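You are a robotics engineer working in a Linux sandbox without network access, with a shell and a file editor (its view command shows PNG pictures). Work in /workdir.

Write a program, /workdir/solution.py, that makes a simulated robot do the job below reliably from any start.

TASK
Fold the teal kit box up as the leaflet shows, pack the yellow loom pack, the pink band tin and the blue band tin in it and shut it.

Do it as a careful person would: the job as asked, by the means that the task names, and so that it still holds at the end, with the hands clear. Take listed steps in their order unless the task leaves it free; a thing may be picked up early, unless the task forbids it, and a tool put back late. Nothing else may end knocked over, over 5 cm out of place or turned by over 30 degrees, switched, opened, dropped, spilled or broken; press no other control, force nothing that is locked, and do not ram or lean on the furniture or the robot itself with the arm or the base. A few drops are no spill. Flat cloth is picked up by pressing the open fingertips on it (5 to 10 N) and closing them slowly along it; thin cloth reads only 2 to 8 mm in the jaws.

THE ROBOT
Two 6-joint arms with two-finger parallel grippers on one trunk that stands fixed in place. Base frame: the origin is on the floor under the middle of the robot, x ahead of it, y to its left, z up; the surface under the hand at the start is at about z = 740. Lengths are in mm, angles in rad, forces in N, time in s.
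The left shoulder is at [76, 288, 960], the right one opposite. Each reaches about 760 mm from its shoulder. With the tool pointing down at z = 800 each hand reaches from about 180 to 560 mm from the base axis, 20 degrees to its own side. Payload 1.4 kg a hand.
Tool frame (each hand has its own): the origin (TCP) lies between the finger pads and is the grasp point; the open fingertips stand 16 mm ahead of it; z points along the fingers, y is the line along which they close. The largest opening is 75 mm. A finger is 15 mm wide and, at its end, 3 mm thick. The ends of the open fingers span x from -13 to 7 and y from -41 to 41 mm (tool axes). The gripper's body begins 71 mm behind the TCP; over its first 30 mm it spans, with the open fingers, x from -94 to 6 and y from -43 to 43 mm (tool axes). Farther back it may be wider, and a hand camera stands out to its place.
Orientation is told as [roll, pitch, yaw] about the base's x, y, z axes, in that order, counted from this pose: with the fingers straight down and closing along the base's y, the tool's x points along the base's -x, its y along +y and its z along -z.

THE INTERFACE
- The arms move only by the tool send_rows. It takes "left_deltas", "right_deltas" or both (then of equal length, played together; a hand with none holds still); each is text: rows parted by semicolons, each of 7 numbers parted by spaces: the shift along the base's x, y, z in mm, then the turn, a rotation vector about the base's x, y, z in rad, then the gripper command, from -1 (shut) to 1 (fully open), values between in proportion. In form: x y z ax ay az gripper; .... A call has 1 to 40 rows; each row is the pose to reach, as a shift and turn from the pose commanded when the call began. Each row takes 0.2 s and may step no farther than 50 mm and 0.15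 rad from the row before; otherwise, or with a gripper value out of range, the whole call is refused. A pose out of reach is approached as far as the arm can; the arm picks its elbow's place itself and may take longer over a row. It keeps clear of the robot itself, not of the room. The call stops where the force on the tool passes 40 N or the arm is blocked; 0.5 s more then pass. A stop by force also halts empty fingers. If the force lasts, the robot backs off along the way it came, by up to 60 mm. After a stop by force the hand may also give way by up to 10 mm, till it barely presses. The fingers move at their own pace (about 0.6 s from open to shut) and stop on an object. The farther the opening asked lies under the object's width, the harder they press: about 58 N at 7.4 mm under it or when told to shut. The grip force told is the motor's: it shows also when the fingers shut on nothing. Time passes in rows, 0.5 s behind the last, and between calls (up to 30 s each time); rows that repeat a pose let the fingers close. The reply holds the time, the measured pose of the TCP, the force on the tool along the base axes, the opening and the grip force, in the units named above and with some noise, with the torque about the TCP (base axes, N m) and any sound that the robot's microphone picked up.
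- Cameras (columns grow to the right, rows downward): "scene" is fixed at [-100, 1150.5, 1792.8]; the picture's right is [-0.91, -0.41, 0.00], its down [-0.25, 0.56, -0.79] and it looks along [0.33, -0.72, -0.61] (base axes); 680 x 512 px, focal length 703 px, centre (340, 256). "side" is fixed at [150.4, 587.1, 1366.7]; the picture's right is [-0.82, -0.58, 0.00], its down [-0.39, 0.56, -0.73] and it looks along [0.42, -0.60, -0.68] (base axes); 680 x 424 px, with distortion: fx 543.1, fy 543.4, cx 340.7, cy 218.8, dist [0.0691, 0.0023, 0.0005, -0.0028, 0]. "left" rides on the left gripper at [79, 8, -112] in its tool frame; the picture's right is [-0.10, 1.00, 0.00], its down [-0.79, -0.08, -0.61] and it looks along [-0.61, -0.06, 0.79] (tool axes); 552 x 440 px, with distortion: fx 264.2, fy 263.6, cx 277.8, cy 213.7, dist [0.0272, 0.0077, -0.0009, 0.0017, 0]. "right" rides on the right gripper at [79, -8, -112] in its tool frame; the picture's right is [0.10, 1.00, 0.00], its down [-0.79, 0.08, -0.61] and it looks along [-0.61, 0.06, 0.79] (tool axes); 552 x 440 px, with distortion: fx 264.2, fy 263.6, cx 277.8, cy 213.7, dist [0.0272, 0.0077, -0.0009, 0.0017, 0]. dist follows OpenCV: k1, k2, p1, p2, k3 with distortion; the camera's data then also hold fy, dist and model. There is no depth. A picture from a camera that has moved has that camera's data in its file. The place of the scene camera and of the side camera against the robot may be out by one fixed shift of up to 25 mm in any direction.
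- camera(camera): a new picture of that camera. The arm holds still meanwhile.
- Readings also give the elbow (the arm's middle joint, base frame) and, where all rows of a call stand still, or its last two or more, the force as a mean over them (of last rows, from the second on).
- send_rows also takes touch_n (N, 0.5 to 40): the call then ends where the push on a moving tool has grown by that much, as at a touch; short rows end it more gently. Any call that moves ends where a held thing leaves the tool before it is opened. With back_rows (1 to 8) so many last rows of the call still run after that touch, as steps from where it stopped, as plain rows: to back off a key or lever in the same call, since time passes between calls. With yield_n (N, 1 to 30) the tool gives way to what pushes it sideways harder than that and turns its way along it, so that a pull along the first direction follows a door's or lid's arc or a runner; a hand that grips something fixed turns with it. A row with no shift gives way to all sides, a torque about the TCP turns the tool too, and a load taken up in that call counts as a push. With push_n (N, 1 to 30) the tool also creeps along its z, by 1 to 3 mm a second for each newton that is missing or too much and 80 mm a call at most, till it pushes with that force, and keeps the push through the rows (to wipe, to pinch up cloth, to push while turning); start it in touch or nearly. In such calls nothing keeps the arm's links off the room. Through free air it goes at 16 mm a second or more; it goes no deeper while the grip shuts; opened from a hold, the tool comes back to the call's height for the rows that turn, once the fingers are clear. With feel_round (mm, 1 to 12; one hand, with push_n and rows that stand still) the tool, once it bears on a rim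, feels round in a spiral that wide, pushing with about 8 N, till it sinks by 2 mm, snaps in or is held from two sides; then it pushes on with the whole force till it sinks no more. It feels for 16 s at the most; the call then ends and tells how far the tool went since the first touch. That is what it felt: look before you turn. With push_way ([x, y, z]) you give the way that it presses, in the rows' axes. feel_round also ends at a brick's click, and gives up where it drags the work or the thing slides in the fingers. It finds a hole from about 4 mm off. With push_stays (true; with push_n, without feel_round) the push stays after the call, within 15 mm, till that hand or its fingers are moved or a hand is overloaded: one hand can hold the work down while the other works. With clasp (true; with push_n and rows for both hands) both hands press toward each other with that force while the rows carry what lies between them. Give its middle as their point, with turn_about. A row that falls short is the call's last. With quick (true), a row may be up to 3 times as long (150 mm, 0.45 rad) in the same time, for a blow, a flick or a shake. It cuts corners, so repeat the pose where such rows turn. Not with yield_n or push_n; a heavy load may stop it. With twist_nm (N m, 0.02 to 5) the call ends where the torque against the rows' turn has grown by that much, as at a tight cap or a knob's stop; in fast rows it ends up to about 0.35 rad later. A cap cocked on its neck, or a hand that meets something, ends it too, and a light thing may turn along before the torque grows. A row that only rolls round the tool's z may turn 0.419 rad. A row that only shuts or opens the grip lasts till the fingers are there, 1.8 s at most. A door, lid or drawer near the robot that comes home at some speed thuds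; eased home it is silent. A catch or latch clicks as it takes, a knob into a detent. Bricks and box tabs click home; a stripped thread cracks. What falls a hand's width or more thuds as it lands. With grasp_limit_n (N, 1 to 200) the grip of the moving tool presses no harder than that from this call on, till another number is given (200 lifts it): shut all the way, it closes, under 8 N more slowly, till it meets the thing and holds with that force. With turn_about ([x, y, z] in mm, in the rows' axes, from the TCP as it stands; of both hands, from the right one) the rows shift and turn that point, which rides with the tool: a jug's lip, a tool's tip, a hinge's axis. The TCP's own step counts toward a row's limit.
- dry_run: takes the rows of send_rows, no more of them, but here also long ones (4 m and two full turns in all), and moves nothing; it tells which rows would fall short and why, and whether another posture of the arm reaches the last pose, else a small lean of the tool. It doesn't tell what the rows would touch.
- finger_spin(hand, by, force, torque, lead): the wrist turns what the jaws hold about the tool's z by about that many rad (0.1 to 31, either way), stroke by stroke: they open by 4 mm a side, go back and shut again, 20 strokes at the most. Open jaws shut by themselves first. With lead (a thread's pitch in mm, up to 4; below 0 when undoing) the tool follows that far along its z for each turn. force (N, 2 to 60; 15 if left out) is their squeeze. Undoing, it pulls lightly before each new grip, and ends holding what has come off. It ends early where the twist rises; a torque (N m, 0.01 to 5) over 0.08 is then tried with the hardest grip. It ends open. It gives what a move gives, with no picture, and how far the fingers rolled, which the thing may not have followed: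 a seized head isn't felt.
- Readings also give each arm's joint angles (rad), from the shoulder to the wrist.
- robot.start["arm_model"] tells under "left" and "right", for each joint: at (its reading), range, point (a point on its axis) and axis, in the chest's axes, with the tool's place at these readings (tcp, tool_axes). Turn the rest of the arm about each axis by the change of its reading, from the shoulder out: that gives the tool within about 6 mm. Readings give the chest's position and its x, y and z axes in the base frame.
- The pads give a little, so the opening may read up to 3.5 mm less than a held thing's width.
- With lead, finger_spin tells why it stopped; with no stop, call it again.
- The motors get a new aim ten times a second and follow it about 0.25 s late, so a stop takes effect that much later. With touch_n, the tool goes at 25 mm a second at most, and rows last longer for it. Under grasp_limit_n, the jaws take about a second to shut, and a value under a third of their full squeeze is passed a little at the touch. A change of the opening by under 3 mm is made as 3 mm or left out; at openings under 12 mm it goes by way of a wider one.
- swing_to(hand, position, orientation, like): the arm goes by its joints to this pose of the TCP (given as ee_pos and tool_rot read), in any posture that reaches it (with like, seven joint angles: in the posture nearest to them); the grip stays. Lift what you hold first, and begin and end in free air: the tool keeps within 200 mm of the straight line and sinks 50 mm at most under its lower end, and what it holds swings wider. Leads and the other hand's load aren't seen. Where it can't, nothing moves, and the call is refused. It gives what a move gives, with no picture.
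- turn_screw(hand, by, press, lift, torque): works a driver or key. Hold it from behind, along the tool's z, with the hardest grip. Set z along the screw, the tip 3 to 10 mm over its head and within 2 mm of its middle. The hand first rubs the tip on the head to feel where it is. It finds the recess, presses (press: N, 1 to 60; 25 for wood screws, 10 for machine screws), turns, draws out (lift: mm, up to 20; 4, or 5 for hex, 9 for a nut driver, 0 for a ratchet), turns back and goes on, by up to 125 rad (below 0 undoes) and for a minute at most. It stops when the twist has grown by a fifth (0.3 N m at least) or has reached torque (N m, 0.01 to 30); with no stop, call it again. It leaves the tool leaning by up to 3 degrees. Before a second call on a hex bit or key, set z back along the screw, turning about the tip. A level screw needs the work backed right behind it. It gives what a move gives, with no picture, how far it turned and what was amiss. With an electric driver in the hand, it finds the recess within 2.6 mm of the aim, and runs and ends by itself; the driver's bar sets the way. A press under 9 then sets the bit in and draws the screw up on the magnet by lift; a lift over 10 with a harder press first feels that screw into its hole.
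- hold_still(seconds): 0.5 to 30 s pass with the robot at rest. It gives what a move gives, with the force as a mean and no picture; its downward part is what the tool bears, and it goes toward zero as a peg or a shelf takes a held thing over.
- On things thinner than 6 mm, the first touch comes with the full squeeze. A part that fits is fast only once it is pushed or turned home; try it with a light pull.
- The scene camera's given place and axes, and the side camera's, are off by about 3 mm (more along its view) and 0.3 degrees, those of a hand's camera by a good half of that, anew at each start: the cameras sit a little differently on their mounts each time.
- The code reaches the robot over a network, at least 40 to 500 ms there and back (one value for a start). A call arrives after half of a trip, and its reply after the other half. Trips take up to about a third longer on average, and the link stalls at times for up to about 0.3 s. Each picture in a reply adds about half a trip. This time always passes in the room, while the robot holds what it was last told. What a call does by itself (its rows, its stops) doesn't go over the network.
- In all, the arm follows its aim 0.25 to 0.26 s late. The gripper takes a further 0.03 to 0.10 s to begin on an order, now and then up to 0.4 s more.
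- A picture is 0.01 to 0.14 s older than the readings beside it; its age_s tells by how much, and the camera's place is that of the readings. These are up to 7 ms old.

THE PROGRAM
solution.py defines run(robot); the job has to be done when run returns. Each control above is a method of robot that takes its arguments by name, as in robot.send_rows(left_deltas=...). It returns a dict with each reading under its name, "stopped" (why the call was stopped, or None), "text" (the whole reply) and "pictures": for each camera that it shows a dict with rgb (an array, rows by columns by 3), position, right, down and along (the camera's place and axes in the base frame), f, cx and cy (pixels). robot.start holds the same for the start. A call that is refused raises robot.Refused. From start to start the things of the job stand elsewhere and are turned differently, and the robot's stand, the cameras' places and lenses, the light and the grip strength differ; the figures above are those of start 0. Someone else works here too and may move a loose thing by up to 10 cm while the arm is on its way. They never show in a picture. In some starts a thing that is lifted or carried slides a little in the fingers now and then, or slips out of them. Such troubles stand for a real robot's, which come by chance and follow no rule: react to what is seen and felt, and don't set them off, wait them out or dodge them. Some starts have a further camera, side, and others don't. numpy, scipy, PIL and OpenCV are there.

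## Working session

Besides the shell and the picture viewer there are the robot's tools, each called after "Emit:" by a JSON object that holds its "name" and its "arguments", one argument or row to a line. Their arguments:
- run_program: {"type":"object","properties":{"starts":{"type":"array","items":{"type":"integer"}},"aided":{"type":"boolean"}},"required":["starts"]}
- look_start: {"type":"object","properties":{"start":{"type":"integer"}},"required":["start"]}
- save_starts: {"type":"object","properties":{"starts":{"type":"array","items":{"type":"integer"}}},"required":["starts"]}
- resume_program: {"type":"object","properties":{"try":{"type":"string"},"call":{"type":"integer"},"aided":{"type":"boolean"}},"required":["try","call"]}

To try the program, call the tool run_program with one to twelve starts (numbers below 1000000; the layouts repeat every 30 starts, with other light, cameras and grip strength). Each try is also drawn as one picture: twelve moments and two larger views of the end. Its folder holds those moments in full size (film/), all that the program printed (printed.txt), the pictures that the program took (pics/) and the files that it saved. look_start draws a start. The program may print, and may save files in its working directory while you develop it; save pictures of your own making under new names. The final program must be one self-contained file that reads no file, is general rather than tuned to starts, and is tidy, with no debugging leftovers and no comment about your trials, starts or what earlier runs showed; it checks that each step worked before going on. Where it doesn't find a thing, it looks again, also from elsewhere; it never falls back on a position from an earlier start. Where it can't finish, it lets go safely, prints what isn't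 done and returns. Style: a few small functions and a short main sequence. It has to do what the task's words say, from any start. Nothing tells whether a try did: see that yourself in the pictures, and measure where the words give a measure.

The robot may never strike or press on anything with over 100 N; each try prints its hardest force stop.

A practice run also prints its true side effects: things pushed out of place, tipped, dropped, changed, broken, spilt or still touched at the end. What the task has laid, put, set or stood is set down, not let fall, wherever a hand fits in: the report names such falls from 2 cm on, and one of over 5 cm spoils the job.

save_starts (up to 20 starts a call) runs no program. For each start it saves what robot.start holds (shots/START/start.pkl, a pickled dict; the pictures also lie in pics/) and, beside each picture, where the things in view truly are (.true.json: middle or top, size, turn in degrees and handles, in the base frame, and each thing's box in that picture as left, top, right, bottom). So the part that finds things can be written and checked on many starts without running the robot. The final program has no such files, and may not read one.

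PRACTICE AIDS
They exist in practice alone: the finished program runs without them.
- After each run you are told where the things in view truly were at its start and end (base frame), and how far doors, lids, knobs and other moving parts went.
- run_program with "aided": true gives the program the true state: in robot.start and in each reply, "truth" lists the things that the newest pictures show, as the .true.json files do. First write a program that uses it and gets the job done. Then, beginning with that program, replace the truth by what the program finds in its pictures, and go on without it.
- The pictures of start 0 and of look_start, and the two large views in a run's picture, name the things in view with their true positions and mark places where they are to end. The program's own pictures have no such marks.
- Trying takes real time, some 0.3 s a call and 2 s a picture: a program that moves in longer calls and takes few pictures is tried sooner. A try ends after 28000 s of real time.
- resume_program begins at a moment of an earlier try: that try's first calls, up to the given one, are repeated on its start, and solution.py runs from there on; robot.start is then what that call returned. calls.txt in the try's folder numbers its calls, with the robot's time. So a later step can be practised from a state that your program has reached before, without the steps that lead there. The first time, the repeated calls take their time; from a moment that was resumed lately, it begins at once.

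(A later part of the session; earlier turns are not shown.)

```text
truly, parts that move: teal kit box right outer wall turns from 90 (shut) to 0 (open) degrees: -0 at the start, -0 to 90.5 on the way, 89.5 at the end; teal kit box right wall top turns from 90 (shut) to 0 (open) degrees: -0 at the start, -0.4 to 100.4 on the way, 87.4 at the end; teal kit box right inner wall turns from 90 (shut) to 0 (open) degrees: -0 at the start, -0 to 104.8 on the way, 91.7 at the end; teal kit box right back ear turns from 90 (shut) to 0 (open) degrees: 0 at the start, -36.5 to 171.9 on the way, 89.4 at the end; teal kit box right front ear turns from 90 (shut) to 0 (open) degrees: -0 at the start, -0 to 172 on the way, 89.4 at the end; teal kit box back wall turns from 90 (shut) to 0 (open) degrees: -0 at the start, -0 to 156.2 on the way, 90.9 at the end; teal kit box front wall turns from 90 (shut) to 0 (open) degrees: 0 at the start, 0 to 91.8 on the way, 89.6 at the end; teal kit box right lid wing turns from 90 (shut) to 0 (open) degrees: 0 at the start, 0 to 172 on the way, 93.6 at the end

start 435: the program ran to its end; ended at 912 s after 608 calls; force stops 0; side effects: none; picture: runs/174_start435/film.png
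truly, at the start (base frame, mm): teal kit box middle [307.0, 38.0, 741.0], turned -106.0 degrees; yellow loom pack middle [382.0, -238.0, 758.0], turned -12.0 degrees; teal kit box inside top [311.0, 37.0, 742.0], turned -106.0 degrees; pink band tin middle [352.0, -385.0, 757.0], turned -12.0 degrees; blue band tin middle [367.0, -311.0, 757.0], turned -12.0 degrees; teal kit box front wall middle [234.0, 59.0, 741.0], turned to 0.0 degrees (shut 90.0, open 0.0); teal kit box right outer wall middle [277.0, -68.0, 741.0], turned to -0.0 degrees (shut 90.0, open 0.0); teal kit box right front ear middle [207.0, -43.0, 741.0], turned to -0.0 degrees (shut 90.0, open 0.0); teal kit box right wall top middle [269.0, -95.0, 741.0], turned to -0.0 degrees (shut 90.0, open 0.0); teal kit box back wall middle [380.0, 18.0, 741.0], turned to -0.0 degrees (shut 90.0, open 0.0); teal kit box right back ear middle [350.0, -83.0, 741.0], turned to 0.0 degrees (shut 90.0, open 0.0); teal kit box right inner wall middle [262.0, -120.0, 741.0], turned to -0.0 degrees (shut 90.0, open 0.0); teal kit box left outer wall middle [337.0, 145.0, 741.0], turned to -0.0 degrees (shut 90.0, open 0.0); teal kit box left front ear middle [264.0, 160.0, 741.0], turned to -0.0 degrees (shut 90.0, open 0.0); teal kit box left back ear middle [407.0, 120.0, 741.0], turned to 0.0 degrees (shut 90.0, open 0.0); teal kit box left wall top middle [344.0, 172.0, 741.0], turned to -0.0 degrees (shut 90.0, open 0.0)
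truly, at the end (base frame, mm): teal kit box middle [390.0, 61.0, 741.0], turned -93.0 degrees; yellow loom pack middle [390.0, 61.0, 752.0], turned -3.0 degrees; teal kit box inside top [394.0, 61.0, 742.0], turned -93.0 degrees; pink band tin middle [390.0, 107.0, 751.0], turned 137.0 degrees; blue band tin middle [389.0, 20.0, 751.0], turned 105.0 degrees; party goods board middle [367.0, -311.0, 744.0], turned -12.0 degrees; teal kit box right wall top middle [386.0, -23.0, 791.0], turned to 93.6 degrees (shut 90.0, open 0.0); teal kit box left wall top middle [395.0, 145.0, 791.0], turned to 94.7 degrees (shut 90.0, open 0.0); teal kit box right front ear middle [356.0, -21.0, 765.0], turned to 89.4 degrees (shut 90.0, open 0.0); teal kit box right lid wing middle [382.0, -15.0, 781.0], turned to 92.9 degrees (shut 90.0, open 0.0); teal kit box left front ear middle [366.0, 146.0, 765.0], turned to 89.4 degrees (shut 90.0, open 0.0); teal kit box right outer wall middle [385.0, -25.0, 766.0], turned to 89.5 degrees (shut 90.0, open 0.0); teal kit box left lid wing middle [391.0, 138.0, 781.0], turned to 92.9 degrees (shut 90.0, open 0.0); teal kit box right inner wall middle [386.0, -20.0, 766.0], turned to 85.6 degrees (shut 90.0, open 0.0); teal kit box left outer wall middle [395.0, 147.0, 766.0], turned to 89.5 degrees (shut 90.0, open 0.0); teal kit box left inner wall middle [395.0, 142.0, 766.0], turned to 84.5 degrees (shut 90.0, open 0.0)
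truly, parts that move: teal kit box front wall turns from 90 (shut) to 0 (open) degrees: 0 at the start, 0 to 90.4 on the way, 89.4 at the end; teal kit box right outer wall turns from 90 (shut) to 0 (open) degrees: -0 at the start, -0 to 90.5 on the way, 89.5 at the end; teal kit box right front ear turns from 90 (shut) to 0 (open) degrees: -0 at the start, -0 to 172 on the way, 89.4 at the end; teal kit box right wall top turns from 90 (shut) to 0 (open) degrees: -0 at the start, -0.4 to 100.5 on the way, 93.6 at the end; teal kit box back wall turns from 90 (shut) to 0 (open) degrees: -0 at the start, -0 to 159.6 on the way, 91 at the end; teal kit box right back ear turns from 90 (shut) to 0 (open) degrees: 0 at the start, -51.9 to 172 on the way, 89.4 at the end; teal kit box right inner wall turns from 90 (shut) to 0 (open) degrees: -0 at the start, -0 to 105.7 on the way, 85.6 at the end; teal kit box left outer wall turns from 90 (shut) to 0 (open) degrees: -0 at the start, -0 to 90.5 on the way, 89.5 at the end

start 436: the program ran to its end; ended at 823 s after 614 calls; force stops 0; side effects: none; picture: runs/174_start436/film.png
truly, at the start (base frame, mm): teal kit box middle [335.0, 74.0, 741.0], turned -56.0 degrees; yellow loom pack middle [287.0, -222.0, 758.0], turned 34.0 degrees; teal kit box inside top [338.0, 77.0, 742.0], turned -56.0 degrees; pink band tin middle [370.0, -347.0, 757.0], turned 34.0 degrees; blue band tin middle [328.0, -285.0, 757.0], turned 34.0 degrees; teal kit box front wall middle [272.0, 32.0, 741.0], turned to 0.0 degrees (shut 90.0, open 0.0); party goods board middle [328.0, -285.0, 744.0], turned 34.0 degrees; teal kit box right front ear middle [332.0, -55.0, 741.0], turned to -0.0 degrees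 (shut 90.0, open 0.0); teal kit box left front ear middle [214.0, 120.0, 741.0], turned to -0.0 degrees (shut 90.0, open 0.0); teal kit box right outer wall middle [396.0, -18.0, 741.0], turned to -0.0 degrees (shut 90.0, open 0.0); teal kit box right wall top middle [412.0, -40.0, 741.0], turned to -0.0 degrees (shut 90.0, open 0.0); teal kit box left outer wall middle [273.0, 166.0, 741.0], turned to -0.0 degrees (shut 90.0, open 0.0); teal kit box back wall middle [398.0, 117.0, 741.0], turned to -0.0 degrees (shut 90.0, open 0.0); teal kit box right inner wall middle [427.0, -63.0, 741.0], turned to -0.0 degrees (shut 90.0, open 0.0); teal kit box left wall top middle [257.0, 189.0, 741.0], turned to -0.0 degrees (shut 90.0, open 0.0); teal kit box right back ear middle [455.0, 28.0, 741.0], turned to 0.0 degrees (shut 90.0, open 0.0)
truly, at the end (base frame, mm): teal kit box middle [378.0, 56.0, 741.0], turned -92.0 degrees; yellow loom pack middle [379.0, 57.0, 752.0], turned -2.0 degrees; teal kit box inside top [382.0, 56.0, 742.0], turned -92.0 degrees; pink band tin middle [374.0, 101.0, 751.0], turned -177.0 degrees; blue band tin middle [376.0, 8.0, 751.0], turned 168.0 degrees; party goods board middle [328.0, -285.0, 744.0], turned 34.0 degrees; teal kit box right wall top middle [375.0, -27.0, 791.0], turned to 93.9 degrees (shut 90.0, open 0.0); teal kit box left wall top middle [381.0, 140.0, 791.0], turned to 92.2 degrees (shut 90.0, open 0.0); teal kit box left front ear middle [352.0, 141.0, 765.0], turned to 89.4 degrees (shut 90.0, open 0.0); teal kit box right front ear middle [346.0, -26.0, 765.0], turned to 89.4 degrees (shut 90.0, open 0.0); teal kit box left outer wall middle [381.0, 142.0, 766.0], turned to 89.5 degrees (shut 90.0, open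 0.0); teal kit box right outer wall middle [375.0, -30.0, 766.0], turned to 89.5 degrees (shut 90.0, open 0.0); teal kit box left lid wing middle [380.0, 134.0, 771.0], turned to 90.2 degrees (shut 90.0, open 0.0); teal kit box left inner wall middle [381.0, 137.0, 767.0], turned to 87.0 degrees (shut 90.0, open 0.0); teal kit box right inner wall middle [375.0, -25.0, 766.0], turned to 85.2 degrees (shut 90.0, open 0.0); teal kit box right lid wing middle [375.0, -20.0, 771.0], turned to 94.0 degrees (shut 90.0, open 0.0)
truly, parts that move: teal kit box front wall turns from 90 (shut) to 0 (open) degrees: 0 at the start, 0 to 91.5 on the way, 89.6 at the end; teal kit box right front ear turns from 90 (shut) to 0 (open) degrees: -0 at the start, -0 to 172 on the way, 89.4 at the end; teal kit box left front ear turns from 90 (shut) to 0 (open) degrees: -0 at the start, -0 to 172 on the way, 89.4 at the end; teal kit box right outer wall turns from 90 (shut) to 0 (open) degrees: -0 at the start, -0 to 90.5 on the way, 89.5 at the end; teal kit box right wall top turns from 90 (shut) to 0 (open) degrees: -0 at the start, -0.4 to 100.4 on the way, 93.9 at the end; teal kit box left outer wall turns from 90 (shut) to 0 (open) degrees: -0 at the start, -0.1 to 90.5 on the way, 89.5 at the end; teal kit box back wall turns from 90 (shut) to 0 (open) degrees: -0 at the start, -0 to 163.1 on the way, 90.9 at the end; teal kit box right inner wall turns from 90 (shut) to 0 (open) degrees: -0 at the start, -0 to 103 on the way, 85.2 at the end

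start 437: the program ran to its end; ended at 736 s after 594 calls; force stops 0; side effects: none; picture: runs/174_start437/film.png
truly, at the start (base frame, mm): teal kit box middle [348.0, 111.0, 741.0], turned -73.0 degrees; yellow loom pack middle [376.0, -240.0, 758.0], turned 85.0 degrees; teal kit box inside top [352.0, 112.0, 742.0], turned -73.0 degrees; pink band tin middle [526.0, -254.0, 757.0], turned 85.0 degrees; blue band tin middle [451.0, -247.0, 757.0], turned 85.0 degrees; teal kit box front wall middle [275.0, 89.0, 741.0], turned to 0.0 degrees (shut 90.0, open 0.0); teal kit box left front ear middle [246.0, 190.0, 741.0], turned to -0.0 degrees (shut 90.0, open 0.0); teal kit box right front ear middle [308.0, -11.0, 741.0], turned to -0.0 degrees (shut 90.0, open 0.0); party goods board middle [451.0, -247.0, 744.0], turned 85.0 degrees; teal kit box left outer wall middle [315.0, 217.0, 741.0], turned to -0.0 degrees (shut 90.0, open 0.0); teal kit box right outer wall middle [380.0, 5.0, 741.0], turned to -0.0 degrees (shut 90.0, open 0.0); teal kit box left wall top middle [307.0, 244.0, 741.0], turned to -0.0 degrees (shut 90.0, open 0.0); teal kit box back wall middle [421.0, 134.0, 741.0], turned to -0.0 degrees (shut 90.0, open 0.0); teal kit box right wall top middle [388.0, -21.0, 741.0], turned to -0.0 degrees (shut 90.0, open 0.0); teal kit box left inner wall middle [299.0, 269.0, 741.0], turned to -0.0 degrees (shut 90.0, open 0.0); teal kit box right inner wall middle [396.0, -46.0, 741.0], turned to -0.0 degrees (shut 90.0, open 0.0)
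truly, at the end (base frame, mm): teal kit box middle [399.0, 70.0, 741.0], turned -92.0 degrees; yellow loom pack middle [396.0, 71.0, 752.0], turned -1.0 degrees; teal kit box inside top [403.0, 70.0, 742.0], turned -92.0 degrees; pink band tin middle [394.0, 119.0, 751.0], turned -153.0 degrees; blue band tin middle [397.0, 29.0, 751.0], turned -157.0 degrees; party goods board middle [451.0, -247.0, 744.0], turned 85.0 degrees; teal kit box right wall top middle [396.0, -13.0, 791.0], turned to 91.1 degrees (shut 90.0, open 0.0); teal kit box left wall top middle [403.0, 154.0, 791.0], turned to 95.0 degrees (shut 90.0, open 0.0); teal kit box left front ear middle [373.0, 155.0, 765.0], turned to 89.4 degrees (shut 90.0, open 0.0); teal kit box right front ear middle [367.0, -12.0, 765.0], turned to 89.4 degrees (shut 90.0, open 0.0); teal kit box right outer wall middle [396.0, -16.0, 766.0], turned to 89.5 degrees (shut 90.0, open 0.0); teal kit box left outer wall middle [403.0, 156.0, 766.0], turned to 89.5 degrees (shut 90.0, open 0.0); teal kit box right inner wall middle [396.0, -10.0, 767.0], turned to 88.0 degrees (shut 90.0, open 0.0); teal kit box right lid wing middle [396.0, -6.0, 771.0], turned to 94.1 degrees (shut 90.0, open 0.0); teal kit box left inner wall middle [402.0, 151.0, 766.0], turned to 84.1 degrees (shut 90.0, open 0.0); teal kit box left lid wing middle [402.0, 147.0, 771.0], turned to 93.4 degrees (shut 90.0, open 0.0)
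truly, parts that move: teal kit box front wall turns from 90 (shut) to 0 (open) degrees: 0 at the start, 0 to 92.4 on the way, 89.6 at the end; teal kit box left front ear turns from 90 (shut) to 0 (open) degrees: -0 at the start, -0 to 172 on the way, 89.4 at the end; teal kit box right front ear turns from 90 (shut) to 0 (open) degrees: -0 at the start, -0 to 172 on the way, 89.4 at the end; teal kit box left outer wall turns from 90 (shut) to 0 (open) degrees: -0 at the start, -0.1 to 90.5 on the way, 89.5 at the end; teal kit box right outer wall turns from 90 (shut) to 0 (open) degrees: -0 at the start, -0 to 90.5 on the way, 89.5 at the end; teal kit box left wall top turns from 90 (shut) to 0 (open) degrees: -0 at the start, -0.1 to 100.5 on the way, 95 at the end; teal kit box back wall turns from 90 (shut) to 0 (open) degrees: -0 at the start, -0 to 158.3 on the way, 90.9 at the end; teal kit box right wall top turns from 90 (shut) to 0 (open) degrees: -0 at the start, -0.4 to 100.2 on the way, 91.1 at the end

start 438: the program ran to its end; ended at 760 s after 624 calls; force stops 0; side effects: none; picture: runs/174_start438/film.png
truly, at the start (base frame, mm): teal kit box middle [318.0, 115.0, 741.0], turned -107.0 degrees; yellow loom pack middle [420.0, -313.0, 758.0], turned -121.0 degrees; teal kit box inside top [322.0, 114.0, 742.0], turned -107.0 degrees; pink band tin middle [291.0, -236.0, 757.0], turned -121.0 degrees; blue band tin middle [355.0, -275.0, 757.0], turned -121.0 degrees; teal kit box right outer wall middle [285.0, 9.0, 741.0], turned to -0.0 degrees (shut 90.0, open 0.0); teal kit box right front ear middle [216.0, 37.0, 741.0], turned to -0.0 degrees (shut 90.0, open 0.0); teal kit box right wall top middle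 [277.0, -17.0, 741.0], turned to -0.0 degrees (shut 90.0, open 0.0); party goods board middle [355.0, -275.0, 744.0], turned -121.0 degrees; teal kit box front wall middle [246.0, 138.0, 741.0], turned to 0.0 degrees (shut 90.0, open 0.0); teal kit box right inner wall middle [270.0, -42.0, 741.0], turned to -0.0 degrees (shut 90.0, open 0.0); teal kit box right back ear middle [358.0, -7.0, 741.0], turned to 0.0 degrees (shut 90.0, open 0.0); teal kit box back wall middle [391.0, 93.0, 741.0], turned to -0.0 degrees (shut 90.0, open 0.0); teal kit box right lid wing middle [436.0, -21.0, 741.0], turned to 0.0 degrees (shut 90.0, open 0.0); teal kit box left front ear middle [278.0, 238.0, 741.0], turned to -0.0 degrees (shut 90.0, open 0.0); teal kit box left outer wall middle [351.0, 222.0, 741.0], turned to -0.0 degrees (shut 90.0, open 0.0)
truly, at the end (base frame, mm): teal kit box middle [392.0, 61.0, 741.0], turned -92.0 degrees; yellow loom pack middle [388.0, 62.0, 752.0], turned 179.0 degrees; teal kit box inside top [396.0, 61.0, 742.0], turned -92.0 degrees; pink band tin middle [387.0, 109.0, 751.0], turned 29.0 degrees; blue band tin middle [390.0, 14.0, 751.0], turned 10.0 degrees; party goods board middle [355.0, -275.0, 744.0], turned -121.0 degrees; teal kit box right wall top middle [389.0, -22.0, 791.0], turned to 91.3 degrees (shut 90.0, open 0.0); teal kit box left wall top middle [395.0, 145.0, 791.0], turned to 93.9 degrees (shut 90.0, open 0.0); teal kit box right front ear middle [360.0, -21.0, 765.0], turned to 89.4 degrees (shut 90.0, open 0.0); teal kit box left front ear middle [366.0, 146.0, 765.0], turned to 89.4 degrees (shut 90.0, open 0.0); teal kit box right outer wall middle [389.0, -25.0, 766.0], turned to 89.5 degrees (shut 90.0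, open 0.0); teal kit box left outer wall middle [395.0, 147.0, 766.0], turned to 89.5 degrees (shut 90.0, open 0.0); teal kit box right inner wall middle [390.0, -19.0, 767.0], turned to 87.8 degrees (shut 90.0, open 0.0); teal kit box right lid wing middle [389.0, -15.0, 771.0], turned to 93.3 degrees (shut 90.0, open 0.0); teal kit box left inner wall middle [395.0, 142.0, 766.0], turned to 85.3 degrees (shut 90.0, open 0.0); teal kit box left lid wing middle [394.0, 138.0, 771.0], turned to 93.4 degrees (shut 90.0, open 0.0)
truly, parts that move: teal kit box right outer wall turns from 90 (shut) to 0 (open) degrees: -0 at the start, -0 to 90.6 on the way, 89.5 at the end; teal kit box right front ear turns from 90 (shut) to 0 (open) degrees: -0 at the start, -0 to 172 on the way, 89.4 at the end; teal kit box right wall top turns from 90 (shut) to 0 (open) degrees: -0 at the start, -0.4 to 100.5 on the way, 91.3 at the end; teal kit box front wall turns from 90 (shut) to 0 (open) degrees: 0 at the start, 0 to 93 on the way, 89.6 at the end; teal kit box right inner wall turns from 90 (shut) to 0 (open) degrees: -0 at the start, -0 to 105.8 on the way, 87.8 at the end; teal kit box right back ear turns from 90 (shut) to 0 (open) degrees: 0 at the start, -47.1 to 171.2 on the way, 89.4 at the end; teal kit box back wall turns from 90 (shut) to 0 (open) degrees: -0 at the start, -0 to 158.6 on the way, 90.9 at the end; teal kit box right lid wing turns from 90 (shut) to 0 (open) degrees: 0 at the start, -0.2 to 172 on the way, 93.3 at the end

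start 439: the program ran to its end; ended at 777 s after 622 calls; force stops 0; side effects: none; picture: runs/174_start439/film.png
truly, at the start (base frame, mm): teal kit box middle [334.0, 22.0, 741.0], turned -115.0 degrees; yellow loom pack middle [396.0, -427.0, 758.0], turned 152.0 degrees; teal kit box inside top [338.0, 20.0, 742.0], turned -115.0 degrees; pink band tin middle [467.0, -295.0, 757.0], turned 152.0 degrees; blue band tin middle [431.0, -361.0, 757.0], turned 152.0 degrees; teal kit box right front ear middle [223.0, -43.0, 741.0], turned to -0.0 degrees (shut 90.0, open 0.0); teal kit box right outer wall middle [288.0, -79.0, 741.0], turned to -0.0 degrees (shut 90.0, open 0.0); teal kit box right wall top middle [277.0, -104.0, 741.0], turned to -0.0 degrees (shut 90.0, open 0.0); teal kit box front wall middle [266.0, 53.0, 741.0], turned to 0.0 degrees (shut 90.0, open 0.0); teal kit box right inner wall middle [265.0, -128.0, 741.0], turned to -0.0 degrees (shut 90.0, open 0.0); teal kit box right back ear middle [358.0, -105.0, 741.0], turned to 0.0 degrees (shut 90.0, open 0.0); teal kit box back wall middle [403.0, -10.0, 741.0], turned to -0.0 degrees (shut 90.0, open 0.0); teal kit box left front ear middle [311.0, 149.0, 741.0], turned to -0.0 degrees (shut 90.0, open 0.0); teal kit box left outer wall middle [381.0, 123.0, 741.0], turned to -0.0 degrees (shut 90.0, open 0.0); party goods board middle [431.0, -361.0, 744.0], turned 152.0 degrees; teal kit box right lid wing middle [433.0, -129.0, 741.0], turned to 0.0 degrees (shut 90.0, open 0.0)
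truly, at the end (base frame, mm): teal kit box middle [394.0, 57.0, 741.0], turned -93.0 degrees; yellow loom pack middle [394.0, 59.0, 752.0], turned 178.0 degrees; teal kit box inside top [398.0, 57.0, 742.0], turned -93.0 degrees; pink band tin middle [388.0, 105.0, 751.0], turned -73.0 degrees; blue band tin middle [389.0, 15.0, 751.0], turned -60.0 degrees; teal kit box right wall top middle [390.0, -26.0, 791.0], turned to 90.3 degrees (shut 90.0, open 0.0); teal kit box left wall top middle [398.0, 141.0, 791.0], turned to 92.4 degrees (shut 90.0, open 0.0); teal kit box left front ear middle [369.0, 142.0, 765.0], turned to 89.4 degrees (shut 90.0, open 0.0); teal kit box right outer wall middle [390.0, -29.0, 766.0], turned to 89.5 degrees (shut 90.0, open 0.0); teal kit box right inner wall middle [391.0, -24.0, 767.0], turned to 88.9 degrees (shut 90.0, open 0.0); teal kit box right lid wing middle [390.0, -19.0, 771.0], turned to 93.3 degrees (shut 90.0, open 0.0); teal kit box left outer wall middle [398.0, 143.0, 766.0], turned to 89.5 degrees (shut 90.0, open 0.0); teal kit box left inner wall middle [398.0, 138.0, 767.0], turned to 86.8 degrees (shut 90.0, open 0.0); teal kit box left lid wing middle [397.0, 133.0, 771.0], turned to 94.9 degrees (shut 90.0, open 0.0); teal kit box right back ear middle [419.0, -28.0, 764.0], turned to 89.4 degrees (shut 90.0, open 0.0); teal kit box left back ear middle [427.0, 139.0, 764.0], turned to 89.4 degrees (shut 90.0, open 0.0)
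truly, parts that move: teal kit box right front ear turns from 90 (shut) to 0 (open) degrees: -0 at the start, -0 to 172 on the way, 89.4 at the end; teal kit box right outer wall turns from 90 (shut) to 0 (open) degrees: -0 at the start, -0 to 90.5 on the way, 89.5 at the end; teal kit box right wall top turns from 90 (shut) to 0 (open) degrees: -0 at the start, -0.3 to 100.2 on the way, 90.3 at the end; teal kit box front wall turns from 90 (shut) to 0 (open) degrees: 0 at the start, 0 to 93.1 on the way, 89.5 at the end; teal kit box right inner wall turns from 90 (shut) to 0 (open) degrees: -0 at the start, -0 to 106.1 on the way, 88.9 at the end; teal kit box right back ear turns from 90 (shut) to 0 (open) degrees: 0 at the start, -55.4 to 172 on the way, 89.4 at the end; teal kit box back wall turns from 90 (shut) to 0 (open) degrees: -0 at the start, -0 to 160.8 on the way, 91 at the end; teal kit box left front ear turns from 90 (shut) to 0 (open) degrees: -0 at the start, -0 to 172 on the way, 89.4 at the end

start 440: the program ran to its end; ended at 838 s after 624 calls; force stops 0; side effects: none; picture: runs/174_start440/film.png
truly, at the start (base frame, mm): teal kit box middle [298.0, 108.0, 741.0], turned -56.0 degrees; yellow loom pack middle [430.0, -170.0, 758.0], turned -65.0 degrees; teal kit box inside top [301.0, 110.0, 742.0], turned -56.0 degrees; pink band tin middle [294.0, -234.0, 757.0], turned -65.0 degrees; blue band tin middle [362.0, -202.0, 757.0], turned -65.0 degrees; teal kit box right outer wall middle [360.0, 16.0, 741.0], turned to -0.0 degrees (shut 90.0, open 0.0); teal kit box back wall middle [361.0, 150.0, 741.0], turned to -0.0 degrees (shut 90.0, open 0.0); teal kit box front wall middle [235.0, 65.0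, 741.0], turned to 0.0 degrees (shut 90.0, open 0.0); teal kit box right back ear middle [418.0, 62.0, 741.0], turned to 0.0 degrees (shut 90.0, open 0.0); teal kit box right wall top middle [375.0, -7.0, 741.0], turned to -0.0 degrees (shut 90.0, open 0.0); teal kit box right front ear middle [295.0, -21.0, 741.0], turned to -0.0 degrees (shut 90.0, open 0.0); party goods board middle [362.0, -202.0, 744.0], turned -65.0 degrees; teal kit box right inner wall middle [390.0, -29.0, 741.0], turned to -0.0 degrees (shut 90.0, open 0.0); teal kit box lid middle [423.0, 192.0, 741.0], turned to -0.0 degrees (shut 90.0, open 0.0); teal kit box left outer wall middle [236.0, 200.0, 741.0], turned to -0.0 degrees (shut 90.0, open 0.0); teal kit box right lid wing middle [478.0, 113.0, 741.0], turned to 0.0 degrees (shut 90.0, open 0.0)
truly, at the end (base frame, mm): teal kit box middle [395.0, 62.0, 741.0], turned -93.0 degrees; yellow loom pack middle [387.0, 59.0, 752.0], turned -1.0 degrees; teal kit box inside top [399.0, 61.0, 742.0], turned -93.0 degrees; pink band tin middle [393.0, 103.0, 751.0], turned 84.0 degrees; blue band tin middle [392.0, 12.0, 751.0], turned 53.0 degrees; party goods board middle [362.0, -202.0, 744.0], turned -65.0 degrees; teal kit box right wall top middle [391.0, -22.0, 791.0], turned to 93.9 degrees (shut 90.0, open 0.0); teal kit box left wall top middle [399.0, 145.0, 791.0], turned to 95.4 degrees (shut 90.0, open 0.0); teal kit box left front ear middle [370.0, 147.0, 765.0], turned to 89.4 degrees (shut 90.0, open 0.0); teal kit box right front ear middle [361.0, -20.0, 765.0], turned to 89.4 degrees (shut 90.0, open 0.0); teal kit box left outer wall middle [399.0, 148.0, 766.0], turned to 89.5 degrees (shut 90.0, open 0.0); teal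 kit box right outer wall middle [390.0, -24.0, 766.0], turned to 89.5 degrees (shut 90.0, open 0.0); teal kit box left inner wall middle [399.0, 142.0, 766.0], turned to 83.8 degrees (shut 90.0, open 0.0); teal kit box right inner wall middle [391.0, -19.0, 766.0], turned to 85.2 degrees (shut 90.0, open 0.0); teal kit box left lid wing middle [398.0, 138.0, 771.0], turned to 94.6 degrees (shut 90.0, open 0.0); teal kit box right lid wing middle [390.0, -14.0, 771.0], turned to 94.4 degrees (shut 90.0, open 0.0)
truly, parts that move: teal kit box right outer wall turns from 90 (shut) to 0 (open) degrees: -0 at the start, -0 to 90.5 on the way, 89.5 at the end; teal kit box back wall turns from 90 (shut) to 0 (open) degrees: -0 at the start, -0 to 163.4 on the way, 90.9 at the end; teal kit box front wall turns from 90 (shut) to 0 (open) degrees: 0 at the start, 0 to 90.9 on the way, 89.6 at the end; teal kit box right back ear turns from 90 (shut) to 0 (open) degrees: 0 at the start, -63.8 to 171.6 on the way, 89.4 at the end; teal kit box right wall top turns from 90 (shut) to 0 (open) degrees: -0 at the start, -0.3 to 100.5 on the way, 93.9 at the end; teal kit box right front ear turns from 90 (shut) to 0 (open) degrees: -0 at the start, -0 to 172 on the way, 89.4 at the end; teal kit box right inner wall turns from 90 (shut) to 0 (open) degrees: -0 at the start, -0 to 104.4 on the way, 85.2 at the end; teal kit box lid turns from 90 (shut) to 0 (open) degrees: -0 at the start, -83.7 to 91.5 on the way, 91.5 at the end

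start 441: the program ran to its end; ended at 797 s after 629 calls; force stops 0; side effects: none; picture: runs/174_start441/film.png
truly, at the start (base frame, mm): teal kit box middle [343.0, 281.0, 741.0], turned -101.0 degrees; yellow loom pack middle [436.0, -40.0, 758.0], turned -41.0 degrees; teal kit box inside top [347.0, 281.0, 742.0], turned -101.0 degrees; pink band tin middle [338.0, -153.0, 757.0], turned -41.0 degrees; blue band tin middle [387.0, -96.0, 757.0], turned -41.0 degrees; teal kit box front wall middle [269.0, 296.0, 741.0], turned to 0.0 degrees (shut 90.0, open 0.0); teal kit box back wall middle [418.0, 267.0, 741.0], turned to -0.0 degrees (shut 90.0, open 0.0); teal kit box right outer wall middle [322.0, 173.0, 741.0], turned to -0.0 degrees (shut 90.0, open 0.0); teal kit box right front ear middle [250.0, 193.0, 741.0], turned to -0.0 degrees (shut 90.0, open 0.0); teal kit box right wall top middle [316.0, 146.0, 741.0], turned to -0.0 degrees (shut 90.0, open 0.0); teal kit box right back ear middle [396.0, 164.0, 741.0], turned to 0.0 degrees (shut 90.0, open 0.0); teal kit box left outer wall middle [365.0, 390.0, 741.0], turned to -0.0 degrees (shut 90.0, open 0.0); teal kit box left front ear middle [291.0, 399.0, 741.0], turned to -0.0 degrees (shut 90.0, open 0.0); teal kit box left back ear middle [437.0, 370.0, 741.0], turned to 0.0 degrees (shut 90.0, open 0.0); teal kit box right inner wall middle [311.0, 120.0, 741.0], turned to -0.0 degrees (shut 90.0, open 0.0); teal kit box left wall top middle [370.0, 417.0, 741.0], turned to -0.0 degrees (shut 90.0, open 0.0)
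truly, at the end (base frame, mm): teal kit box middle [389.0, 123.0, 741.0], turned -90.0 degrees; yellow loom pack middle [382.0, 122.0, 752.0], turned 1.0 degrees; teal kit box inside top [393.0, 123.0, 742.0], turned -90.0 degrees; pink band tin middle [384.0, 171.0, 751.0], turned 66.0 degrees; blue band tin middle [388.0, 76.0, 751.0], turned 64.0 degrees; party goods board middle [388.0, -100.0, 744.0], turned -42.0 degrees; teal kit box left wall top middle [389.0, 207.0, 791.0], turned to 93.9 degrees (shut 90.0, open 0.0); teal kit box right wall top middle [388.0, 40.0, 791.0], turned to 90.3 degrees (shut 90.0, open 0.0); teal kit box left front ear middle [360.0, 207.0, 765.0], turned to 89.4 degrees (shut 90.0, open 0.0); teal kit box left outer wall middle [389.0, 209.0, 766.0], turned to 89.5 degrees (shut 90.0, open 0.0); teal kit box right front ear middle [359.0, 40.0, 765.0], turned to 89.4 degrees (shut 90.0, open 0.0); teal kit box left inner wall middle [389.0, 204.0, 766.0], turned to 85.3 degrees (shut 90.0, open 0.0); teal kit box left lid wing middle [388.0, 200.0, 771.0], turned to 93.5 degrees (shut 90.0, open 0.0); teal kit box right outer wall middle [388.0, 37.0, 766.0], turned to 89.5 degrees (shut 90.0, open 0.0); teal kit box right inner wall middle [388.0, 43.0, 767.0], turned to 88.9 degrees (shut 90.0, open 0.0); teal kit box right lid wing middle [388.0, 47.0, 771.0], turned to 93.6 degrees (shut 90.0, open 0.0)
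truly, parts that move: teal kit box front wall turns from 90 (shut) to 0 (open) degrees: 0 at the start, 0 to 92.8 on the way, 89.6 at the end; teal kit box back wall turns from 90 (shut) to 0 (open) degrees: -0 at the start, -0 to 154.4 on the way, 90.9 at the end; teal kit box right outer wall turns from 90 (shut) to 0 (open) degrees: -0 at the start, -0.2 to 90.6 on the way, 89.5 at the end; teal kit box right front ear turns from 90 (shut) to 0 (open) degrees: -0 at the start, -0 to 172 on the way, 89.4 at the end; teal kit box right wall top turns from 90 (shut) to 0 (open) degrees: -0 at the start, -0.4 to 95 on the way, 90.3 at the end; teal kit box right back ear turns from 90 (shut) to 0 (open) degrees: 0 at the start, -31.1 to 168.8 on the way, 89.4 at the end; teal kit box left outer wall turns from 90 (shut) to 0 (open) degrees: -0 at the start, -0 to 90.5 on the way, 89.5 at the end; teal kit box left front ear turns from 90 (shut) to 0 (open) degrees: -0 at the start, -0 to 172 on the way, 89.4 at the end

start 442: the program ran to its end; ended at 818 s after 610 calls; force stops 0; side effects: none; picture: runs/174_start442/film.png
truly, at the start (base frame, mm): teal kit box middle [286.0, 155.0, 741.0], turned -79.0 degrees; yellow loom pack middle [386.0, -324.0, 758.0], turned 162.0 degrees; teal kit box inside top [290.0, 155.0, 742.0], turned -79.0 degrees; pink band tin middle [432.0, -181.0, 757.0], turned 162.0 degrees; blue band tin middle [409.0, -253.0, 757.0], turned 162.0 degrees; teal kit box right outer wall middle [308.0, 46.0, 741.0], turned to -0.0 degrees (shut 90.0, open 0.0); teal kit box right front ear middle [234.0, 37.0, 741.0], turned to -0.0 degrees (shut 90.0, open 0.0); teal kit box right wall top middle [313.0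, 19.0, 741.0], turned to -0.0 degrees (shut 90.0, open 0.0); teal kit box right inner wall middle [318.0, -7.0, 741.0], turned to -0.0 degrees (shut 90.0, open 0.0); teal kit box front wall middle [212.0, 140.0, 741.0], turned to 0.0 degrees (shut 90.0, open 0.0); teal kit box right back ear middle [380.0, 66.0, 741.0], turned to 0.0 degrees (shut 90.0, open 0.0); teal kit box back wall middle [361.0, 169.0, 741.0], turned to -0.0 degrees (shut 90.0, open 0.0); party goods board middle [409.0, -253.0, 744.0], turned 162.0 degrees; teal kit box right lid wing middle [455.0, 90.0, 741.0], turned to 0.0 degrees (shut 90.0, open 0.0); teal kit box left front ear middle [193.0, 244.0, 741.0], turned to -0.0 degrees (shut 90.0, open 0.0); teal kit box lid middle [434.0, 184.0, 741.0], turned to -0.0 degrees (shut 90.0, open 0.0)
truly, at the end (base frame, mm): teal kit box middle [392.0, 67.0, 741.0], turned -93.0 degrees; yellow loom pack middle [385.0, 65.0, 752.0], turned 178.0 degrees; teal kit box inside top [396.0, 67.0, 742.0], turned -93.0 degrees; pink band tin middle [387.0, 109.0, 751.0], turned -79.0 degrees; blue band tin middle [387.0, 18.0, 751.0], turned -80.0 degrees; party goods board middle [409.0, -253.0, 744.0], turned 162.0 degrees; teal kit box left wall top middle [395.0, 151.0, 791.0], turned to 92.1 degrees (shut 90.0, open 0.0); teal kit box right wall top middle [388.0, -16.0, 791.0], turned to 90.2 degrees (shut 90.0, open 0.0); teal kit box left front ear middle [366.0, 152.0, 765.0], turned to 89.4 degrees (shut 90.0, open 0.0); teal kit box right front ear middle [359.0, -15.0, 765.0], turned to 89.4 degrees (shut 90.0, open 0.0); teal kit box left outer wall middle [395.0, 153.0, 766.0], turned to 89.5 degrees (shut 90.0, open 0.0); teal kit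 box right outer wall middle [388.0, -19.0, 766.0], turned to 89.5 degrees (shut 90.0, open 0.0); teal kit box left inner wall middle [395.0, 148.0, 767.0], turned to 87.0 degrees (shut 90.0, open 0.0); teal kit box left lid wing middle [394.0, 143.0, 771.0], turned to 94.3 degrees (shut 90.0, open 0.0); teal kit box right inner wall middle [388.0, -13.0, 767.0], turned to 89.0 degrees (shut 90.0, open 0.0); teal kit box right lid wing middle [388.0, -9.0, 771.0], turned to 94.2 degrees (shut 90.0, open 0.0)
truly, parts that move: teal kit box right outer wall turns from 90 (shut) to 0 (open) degrees: -0 at the start, -0 to 90.5 on the way, 89.5 at the end; teal kit box right front ear turns from 90 (shut) to 0 (open) degrees: -0 at the start, -0 to 172 on the way, 89.4 at the end; teal kit box right wall top turns from 90 (shut) to 0 (open) degrees: -0 at the start, -0.3 to 100.3 on the way, 90.2 at the end; teal kit box right inner wall turns from 90 (shut) to 0 (open) degrees: -0 at the start, -0 to 105.7 on the way, 89 at the end; teal kit box front wall turns from 90 (shut) to 0 (open) degrees: 0 at the start, 0 to 93.5 on the way, 89.6 at the end; teal kit box right back ear turns from 90 (shut) to 0 (open) degrees: 0 at the start, -41.7 to 171.7 on the way, 89.4 at the end; teal kit box back wall turns from 90 (shut) to 0 (open) degrees: -0 at the start, -0 to 157.1 on the way, 90.9 at the end; teal kit box right lid wing turns from 90 (shut) to 0 (open) degrees: 0 at the start, -0.4 to 172 on the way, 94.2 at the end

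start 443: the program ran to its end; ended at 1151 s after 645 calls; force stops 0; side effects: none; picture: runs/174_start443/film.png
truly, at the start (base frame, mm): teal kit box middle [385.0, 123.0, 741.0], turned -110.0 degrees; yellow loom pack middle [550.0, -191.0, 758.0], turned -77.0 degrees; teal kit box inside top [388.0, 121.0, 742.0], turned -110.0 degrees; pink band tin middle [403.0, -225.0, 757.0], turned -77.0 degrees; blue band tin middle [477.0, -208.0, 757.0], turned -77.0 degrees; teal kit box front wall middle [313.0, 148.0, 741.0], turned to 0.0 degrees (shut 90.0, open 0.0); teal kit box right front ear middle [279.0, 48.0, 741.0], turned to -0.0 degrees (shut 90.0, open 0.0); teal kit box right outer wall middle [348.0, 18.0, 741.0], turned to -0.0 degrees (shut 90.0, open 0.0); teal kit box right wall top middle [338.0, -8.0, 741.0], turned to -0.0 degrees (shut 90.0, open 0.0); teal kit box right inner wall middle [329.0, -33.0, 741.0], turned to -0.0 degrees (shut 90.0, open 0.0); teal kit box back wall middle [456.0, 97.0, 741.0], turned to -0.0 degrees (shut 90.0, open 0.0); teal kit box right back ear middle [419.0, -1.0, 741.0], turned to 0.0 degrees (shut 90.0, open 0.0); teal kit box left front ear middle [350.0, 247.0, 741.0], turned to -0.0 degrees (shut 90.0, open 0.0); teal kit box left outer wall middle [422.0, 227.0, 741.0], turned to -0.0 degrees (shut 90.0, open 0.0); teal kit box left wall top middle [431.0, 253.0, 741.0], turned to -0.0 degrees (shut 90.0, open 0.0); teal kit box left back ear middle [490.0, 197.0, 741.0], turned to 0.0 degrees (shut 90.0, open 0.0)
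truly, at the end (base frame, mm): teal kit box middle [399.0, 59.0, 741.0], turned -91.0 degrees; yellow loom pack middle [391.0, 55.0, 752.0], turned 0.0 degrees; teal kit box inside top [403.0, 59.0, 742.0], turned -91.0 degrees; pink band tin middle [396.0, 103.0, 751.0], turned 45.0 degrees; blue band tin middle [400.0, 10.0, 751.0], turned 44.0 degrees; teal kit box left wall top middle [400.0, 143.0, 791.0], turned to 95.2 degrees (shut 90.0, open 0.0); teal kit box right wall top middle [397.0, -25.0, 791.0], turned to 94.3 degrees (shut 90.0, open 0.0); party goods board middle [476.0, -208.0, 744.0], turned -77.0 degrees; teal kit box left front ear middle [371.0, 143.0, 765.0], turned to 89.4 degrees (shut 90.0, open 0.0); teal kit box right front ear middle [368.0, -24.0, 765.0], turned to 89.4 degrees (shut 90.0, open 0.0); teal kit box left outer wall middle [400.0, 145.0, 766.0], turned to 89.5 degrees (shut 90.0, open 0.0); teal kit box right outer wall middle [397.0, -27.0, 766.0], turned to 89.5 degrees (shut 90.0, open 0.0); teal kit box left inner wall middle [400.0, 140.0, 766.0], turned to 83.9 degrees (shut 90.0, open 0.0); teal kit box right inner wall middle [397.0, -22.0, 766.0], turned to 84.9 degrees (shut 90.0, open 0.0); teal kit box left lid wing middle [399.0, 135.0, 771.0], turned to 96.4 degrees (shut 90.0, open 0.0); teal kit box right lid wing middle [397.0, -17.0, 771.0], turned to 94.2 degrees (shut 90.0, open 0.0)
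truly, parts that move: teal kit box front wall turns from 90 (shut) to 0 (open) degrees: 0 at the start, 0 to 93.9 on the way, 89.6 at the end; teal kit box right front ear turns from 90 (shut) to 0 (open) degrees: -0 at the start, -0 to 172 on the way, 89.4 at the end; teal kit box right outer wall turns from 90 (shut) to 0 (open) degrees: -0 at the start, -0.2 to 90.5 on the way, 89.5 at the end; teal kit box right wall top turns from 90 (shut) to 0 (open) degrees: -0 at the start, -0.4 to 100.2 on the way, 94.3 at the end; teal kit box right inner wall turns from 90 (shut) to 0 (open) degrees: -0 at the start, -0 to 104.8 on the way, 84.9 at the end; teal kit box back wall turns from 90 (shut) to 0 (open) degrees: -0 at the start, -0 to 163.3 on the way, 90.9 at the end; teal kit box right back ear turns from 90 (shut) to 0 (open) degrees: 0 at the start, -66.3 to 171.8 on the way, 89.4 at the end; teal kit box left front ear turns from 90 (shut) to 0 (open) degrees: -0 at the start, -0 to 172 on the way, 89.4 at the end
Trying to fold and lock the right side: a back ear did not come round
```

```bash
cd /workdir; ls runs/174_start435 runs/174_start435/film runs/174_start435/pics | head -120; cat runs/174_start435/printed.txt; tail -60 runs/174_start435/calls.txt | cut -c1-200
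```

```text
runs/174_start435:
calls.txt
film
film.png
pics
printed.txt
solution.py

runs/174_start435/film:
00_0s.png
01_36s.png
02_74s.png
03_110s.png
04_158s.png
05_223s.png
06_278s.png
07_384s.png
08_535s.png
09_667s.png
10_783s.png
11_912s.png

runs/174_start435/pics:
000_left.json
000_left.png
000_right.json
000_right.png
000_scene.json
000_scene.png
000_side.json
000_side.png
006_left.json
006_left.png
009_left.json
009_left.png
013_left.json
013_left.png
016_left.json
016_left.png
020_left.json
020_left.png
024_left.json
024_left.png
027_left.json
027_left.png
031_left.json
031_left.png
035_left.json
035_left.png
041_right.json
041_right.png
044_right.json
044_right.png
048_right.json
048_right.png
051_right.json
051_right.png
055_right.json
055_right.png
059_right.json
059_right.png
062_right.json
062_right.png
066_right.json
066_right.png
070_right.json
070_right.png
076_left.json
076_left.png
079_right.json
079_right.png
096_left.json
096_left.png
109_left.json
109_left.png
168_left.json
168_left.png
216_left.json
216_left.png
250_left.json
250_left.png
273_right.json
273_right.png
287_right.json
287_right.png
338_right.json
338_right.png
352_left.json
352_left.png
365_left.json
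365_left.png
417_left.json
417_left.png
457_right.json
457_right.png
460_right.json
460_right.png
465_right.json
465_right.png
481_right.json
481_right.png
494_right.json
494_right.png
497_right.json
497_right.png
502_right.json
502_right.png
520_right.json
520_right.png
533_right.json
533_right.png
536_right.json
536_right.png
542_right.json
542_right.png
545_right.json
545_right.png
560_right.json
560_right.png
574_right.json
549 837.2 s send_rows
550 837.5 s dry_run
551 839.8 s send_rows
552 840.1 s dry_run
553 841.9 s send_rows
554 842.2 s dry_run
555 844.0 s send_rows
556 844.3 s dry_run
557 845.5 s send_rows
558 845.8 s dry_run
559 847.4 s send_rows
560 847.7 s dry_run
561 848.8 s send_rows
562 849.1 s dry_run
563 854.5 s send_rows
564 854.8 s dry_run
565 857.1 s send_rows
566 857.4 s dry_run
567 858.4 s send_rows
568 858.7 s dry_run
569 859.9 s send_rows
570 860.2 s dry_run
571 861.5 s send_rows
572 861.8 s dry_run
573 865.6 s send_rows
574 865.9 s dry_run
575 868.5 s send_rows
576 868.9 s dry_run
577 870.8 s send_rows
578 871.1 s dry_run
579 874.9 s send_rows
580 875.9 s swing_to
581 876.2 s camera
582 878.2 s dry_run
583 880.2 s send_rows
584 880.5 s dry_run
585 884.5 s send_rows
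586 884.8 s dry_run
587 888.0 s send_rows
588 888.4 s dry_run
589 889.8 s send_rows
590 890.1 s dry_run
591 893.5 s send_rows
592 893.8 s dry_run
593 896.2 s send_rows
594 896.6 s dry_run
595 897.6 s send_rows
596 897.9 s dry_run
597 900.1 s send_rows
598 900.4 s camera
599 902.3 s dry_run
600 904.1 s send_rows
601 904.4 s dry_run
602 906.2 s send_rows
603 906.6 s dry_run
604 908.6 s send_rows
605 908.9 s dry_run
606 910.5 s send_rows
607 910.8 s dry_run
608 911.8 s send_rows
```

View /workdir/runs/174_start435/film.png

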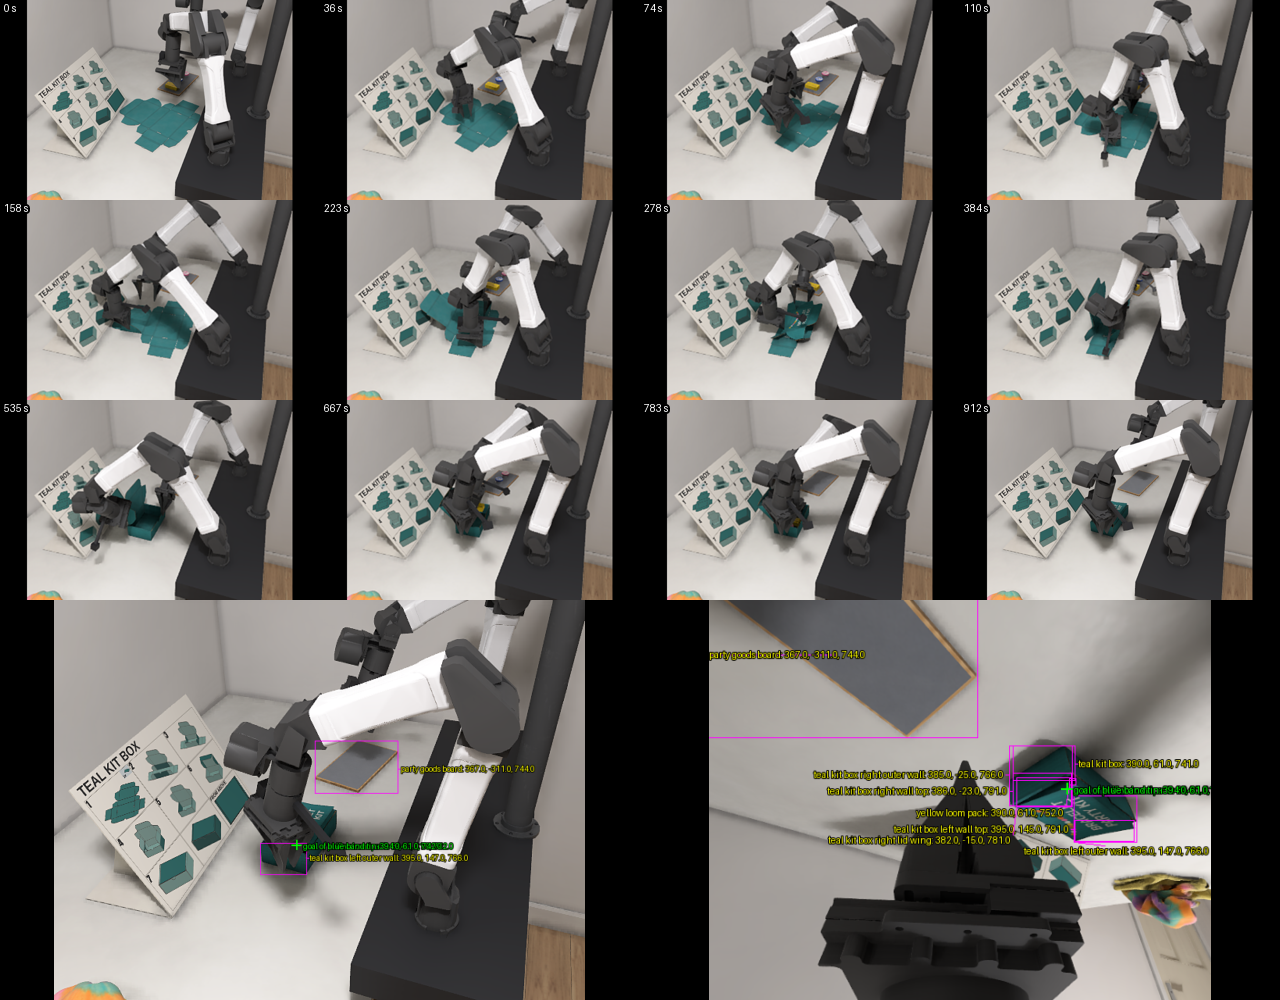

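```bash
cd /workdir; ls runs/174_start435/pics | tail -14; python3 - <<'E'
import glob,cv2,numpy as np
ims=[]
for s in (435,434,436,437):
    fs=sorted(glob.glob(f'runs/174_start{s}/pics/*right.png'))[-2:]
    print(fs)
    ims.append(np.vstack([cv2.imread(f) for f in fs]))
cv2.imwrite('/tmp/a.png',np.hstack(ims[:3]))
E
```

```text
545_right.json
545_right.png
560_right.json
560_right.png
574_right.json
574_right.png
579_left.json
579_left.png
592_right.json
592_right.png
636_right.json
636_right.png
653_right.json
653_right.png
['runs/174_start435/pics/636_right.png', 'runs/174_start435/pics/653_right.png']
['runs/174_start434/pics/624_right.png', 'runs/174_start434/pics/642_right.png']
['runs/174_start436/pics/639_right.png', 'runs/174_start436/pics/656_right.png']
['runs/174_start437/pics/618_right.png', 'runs/174_start437/pics/636_right.png']
```

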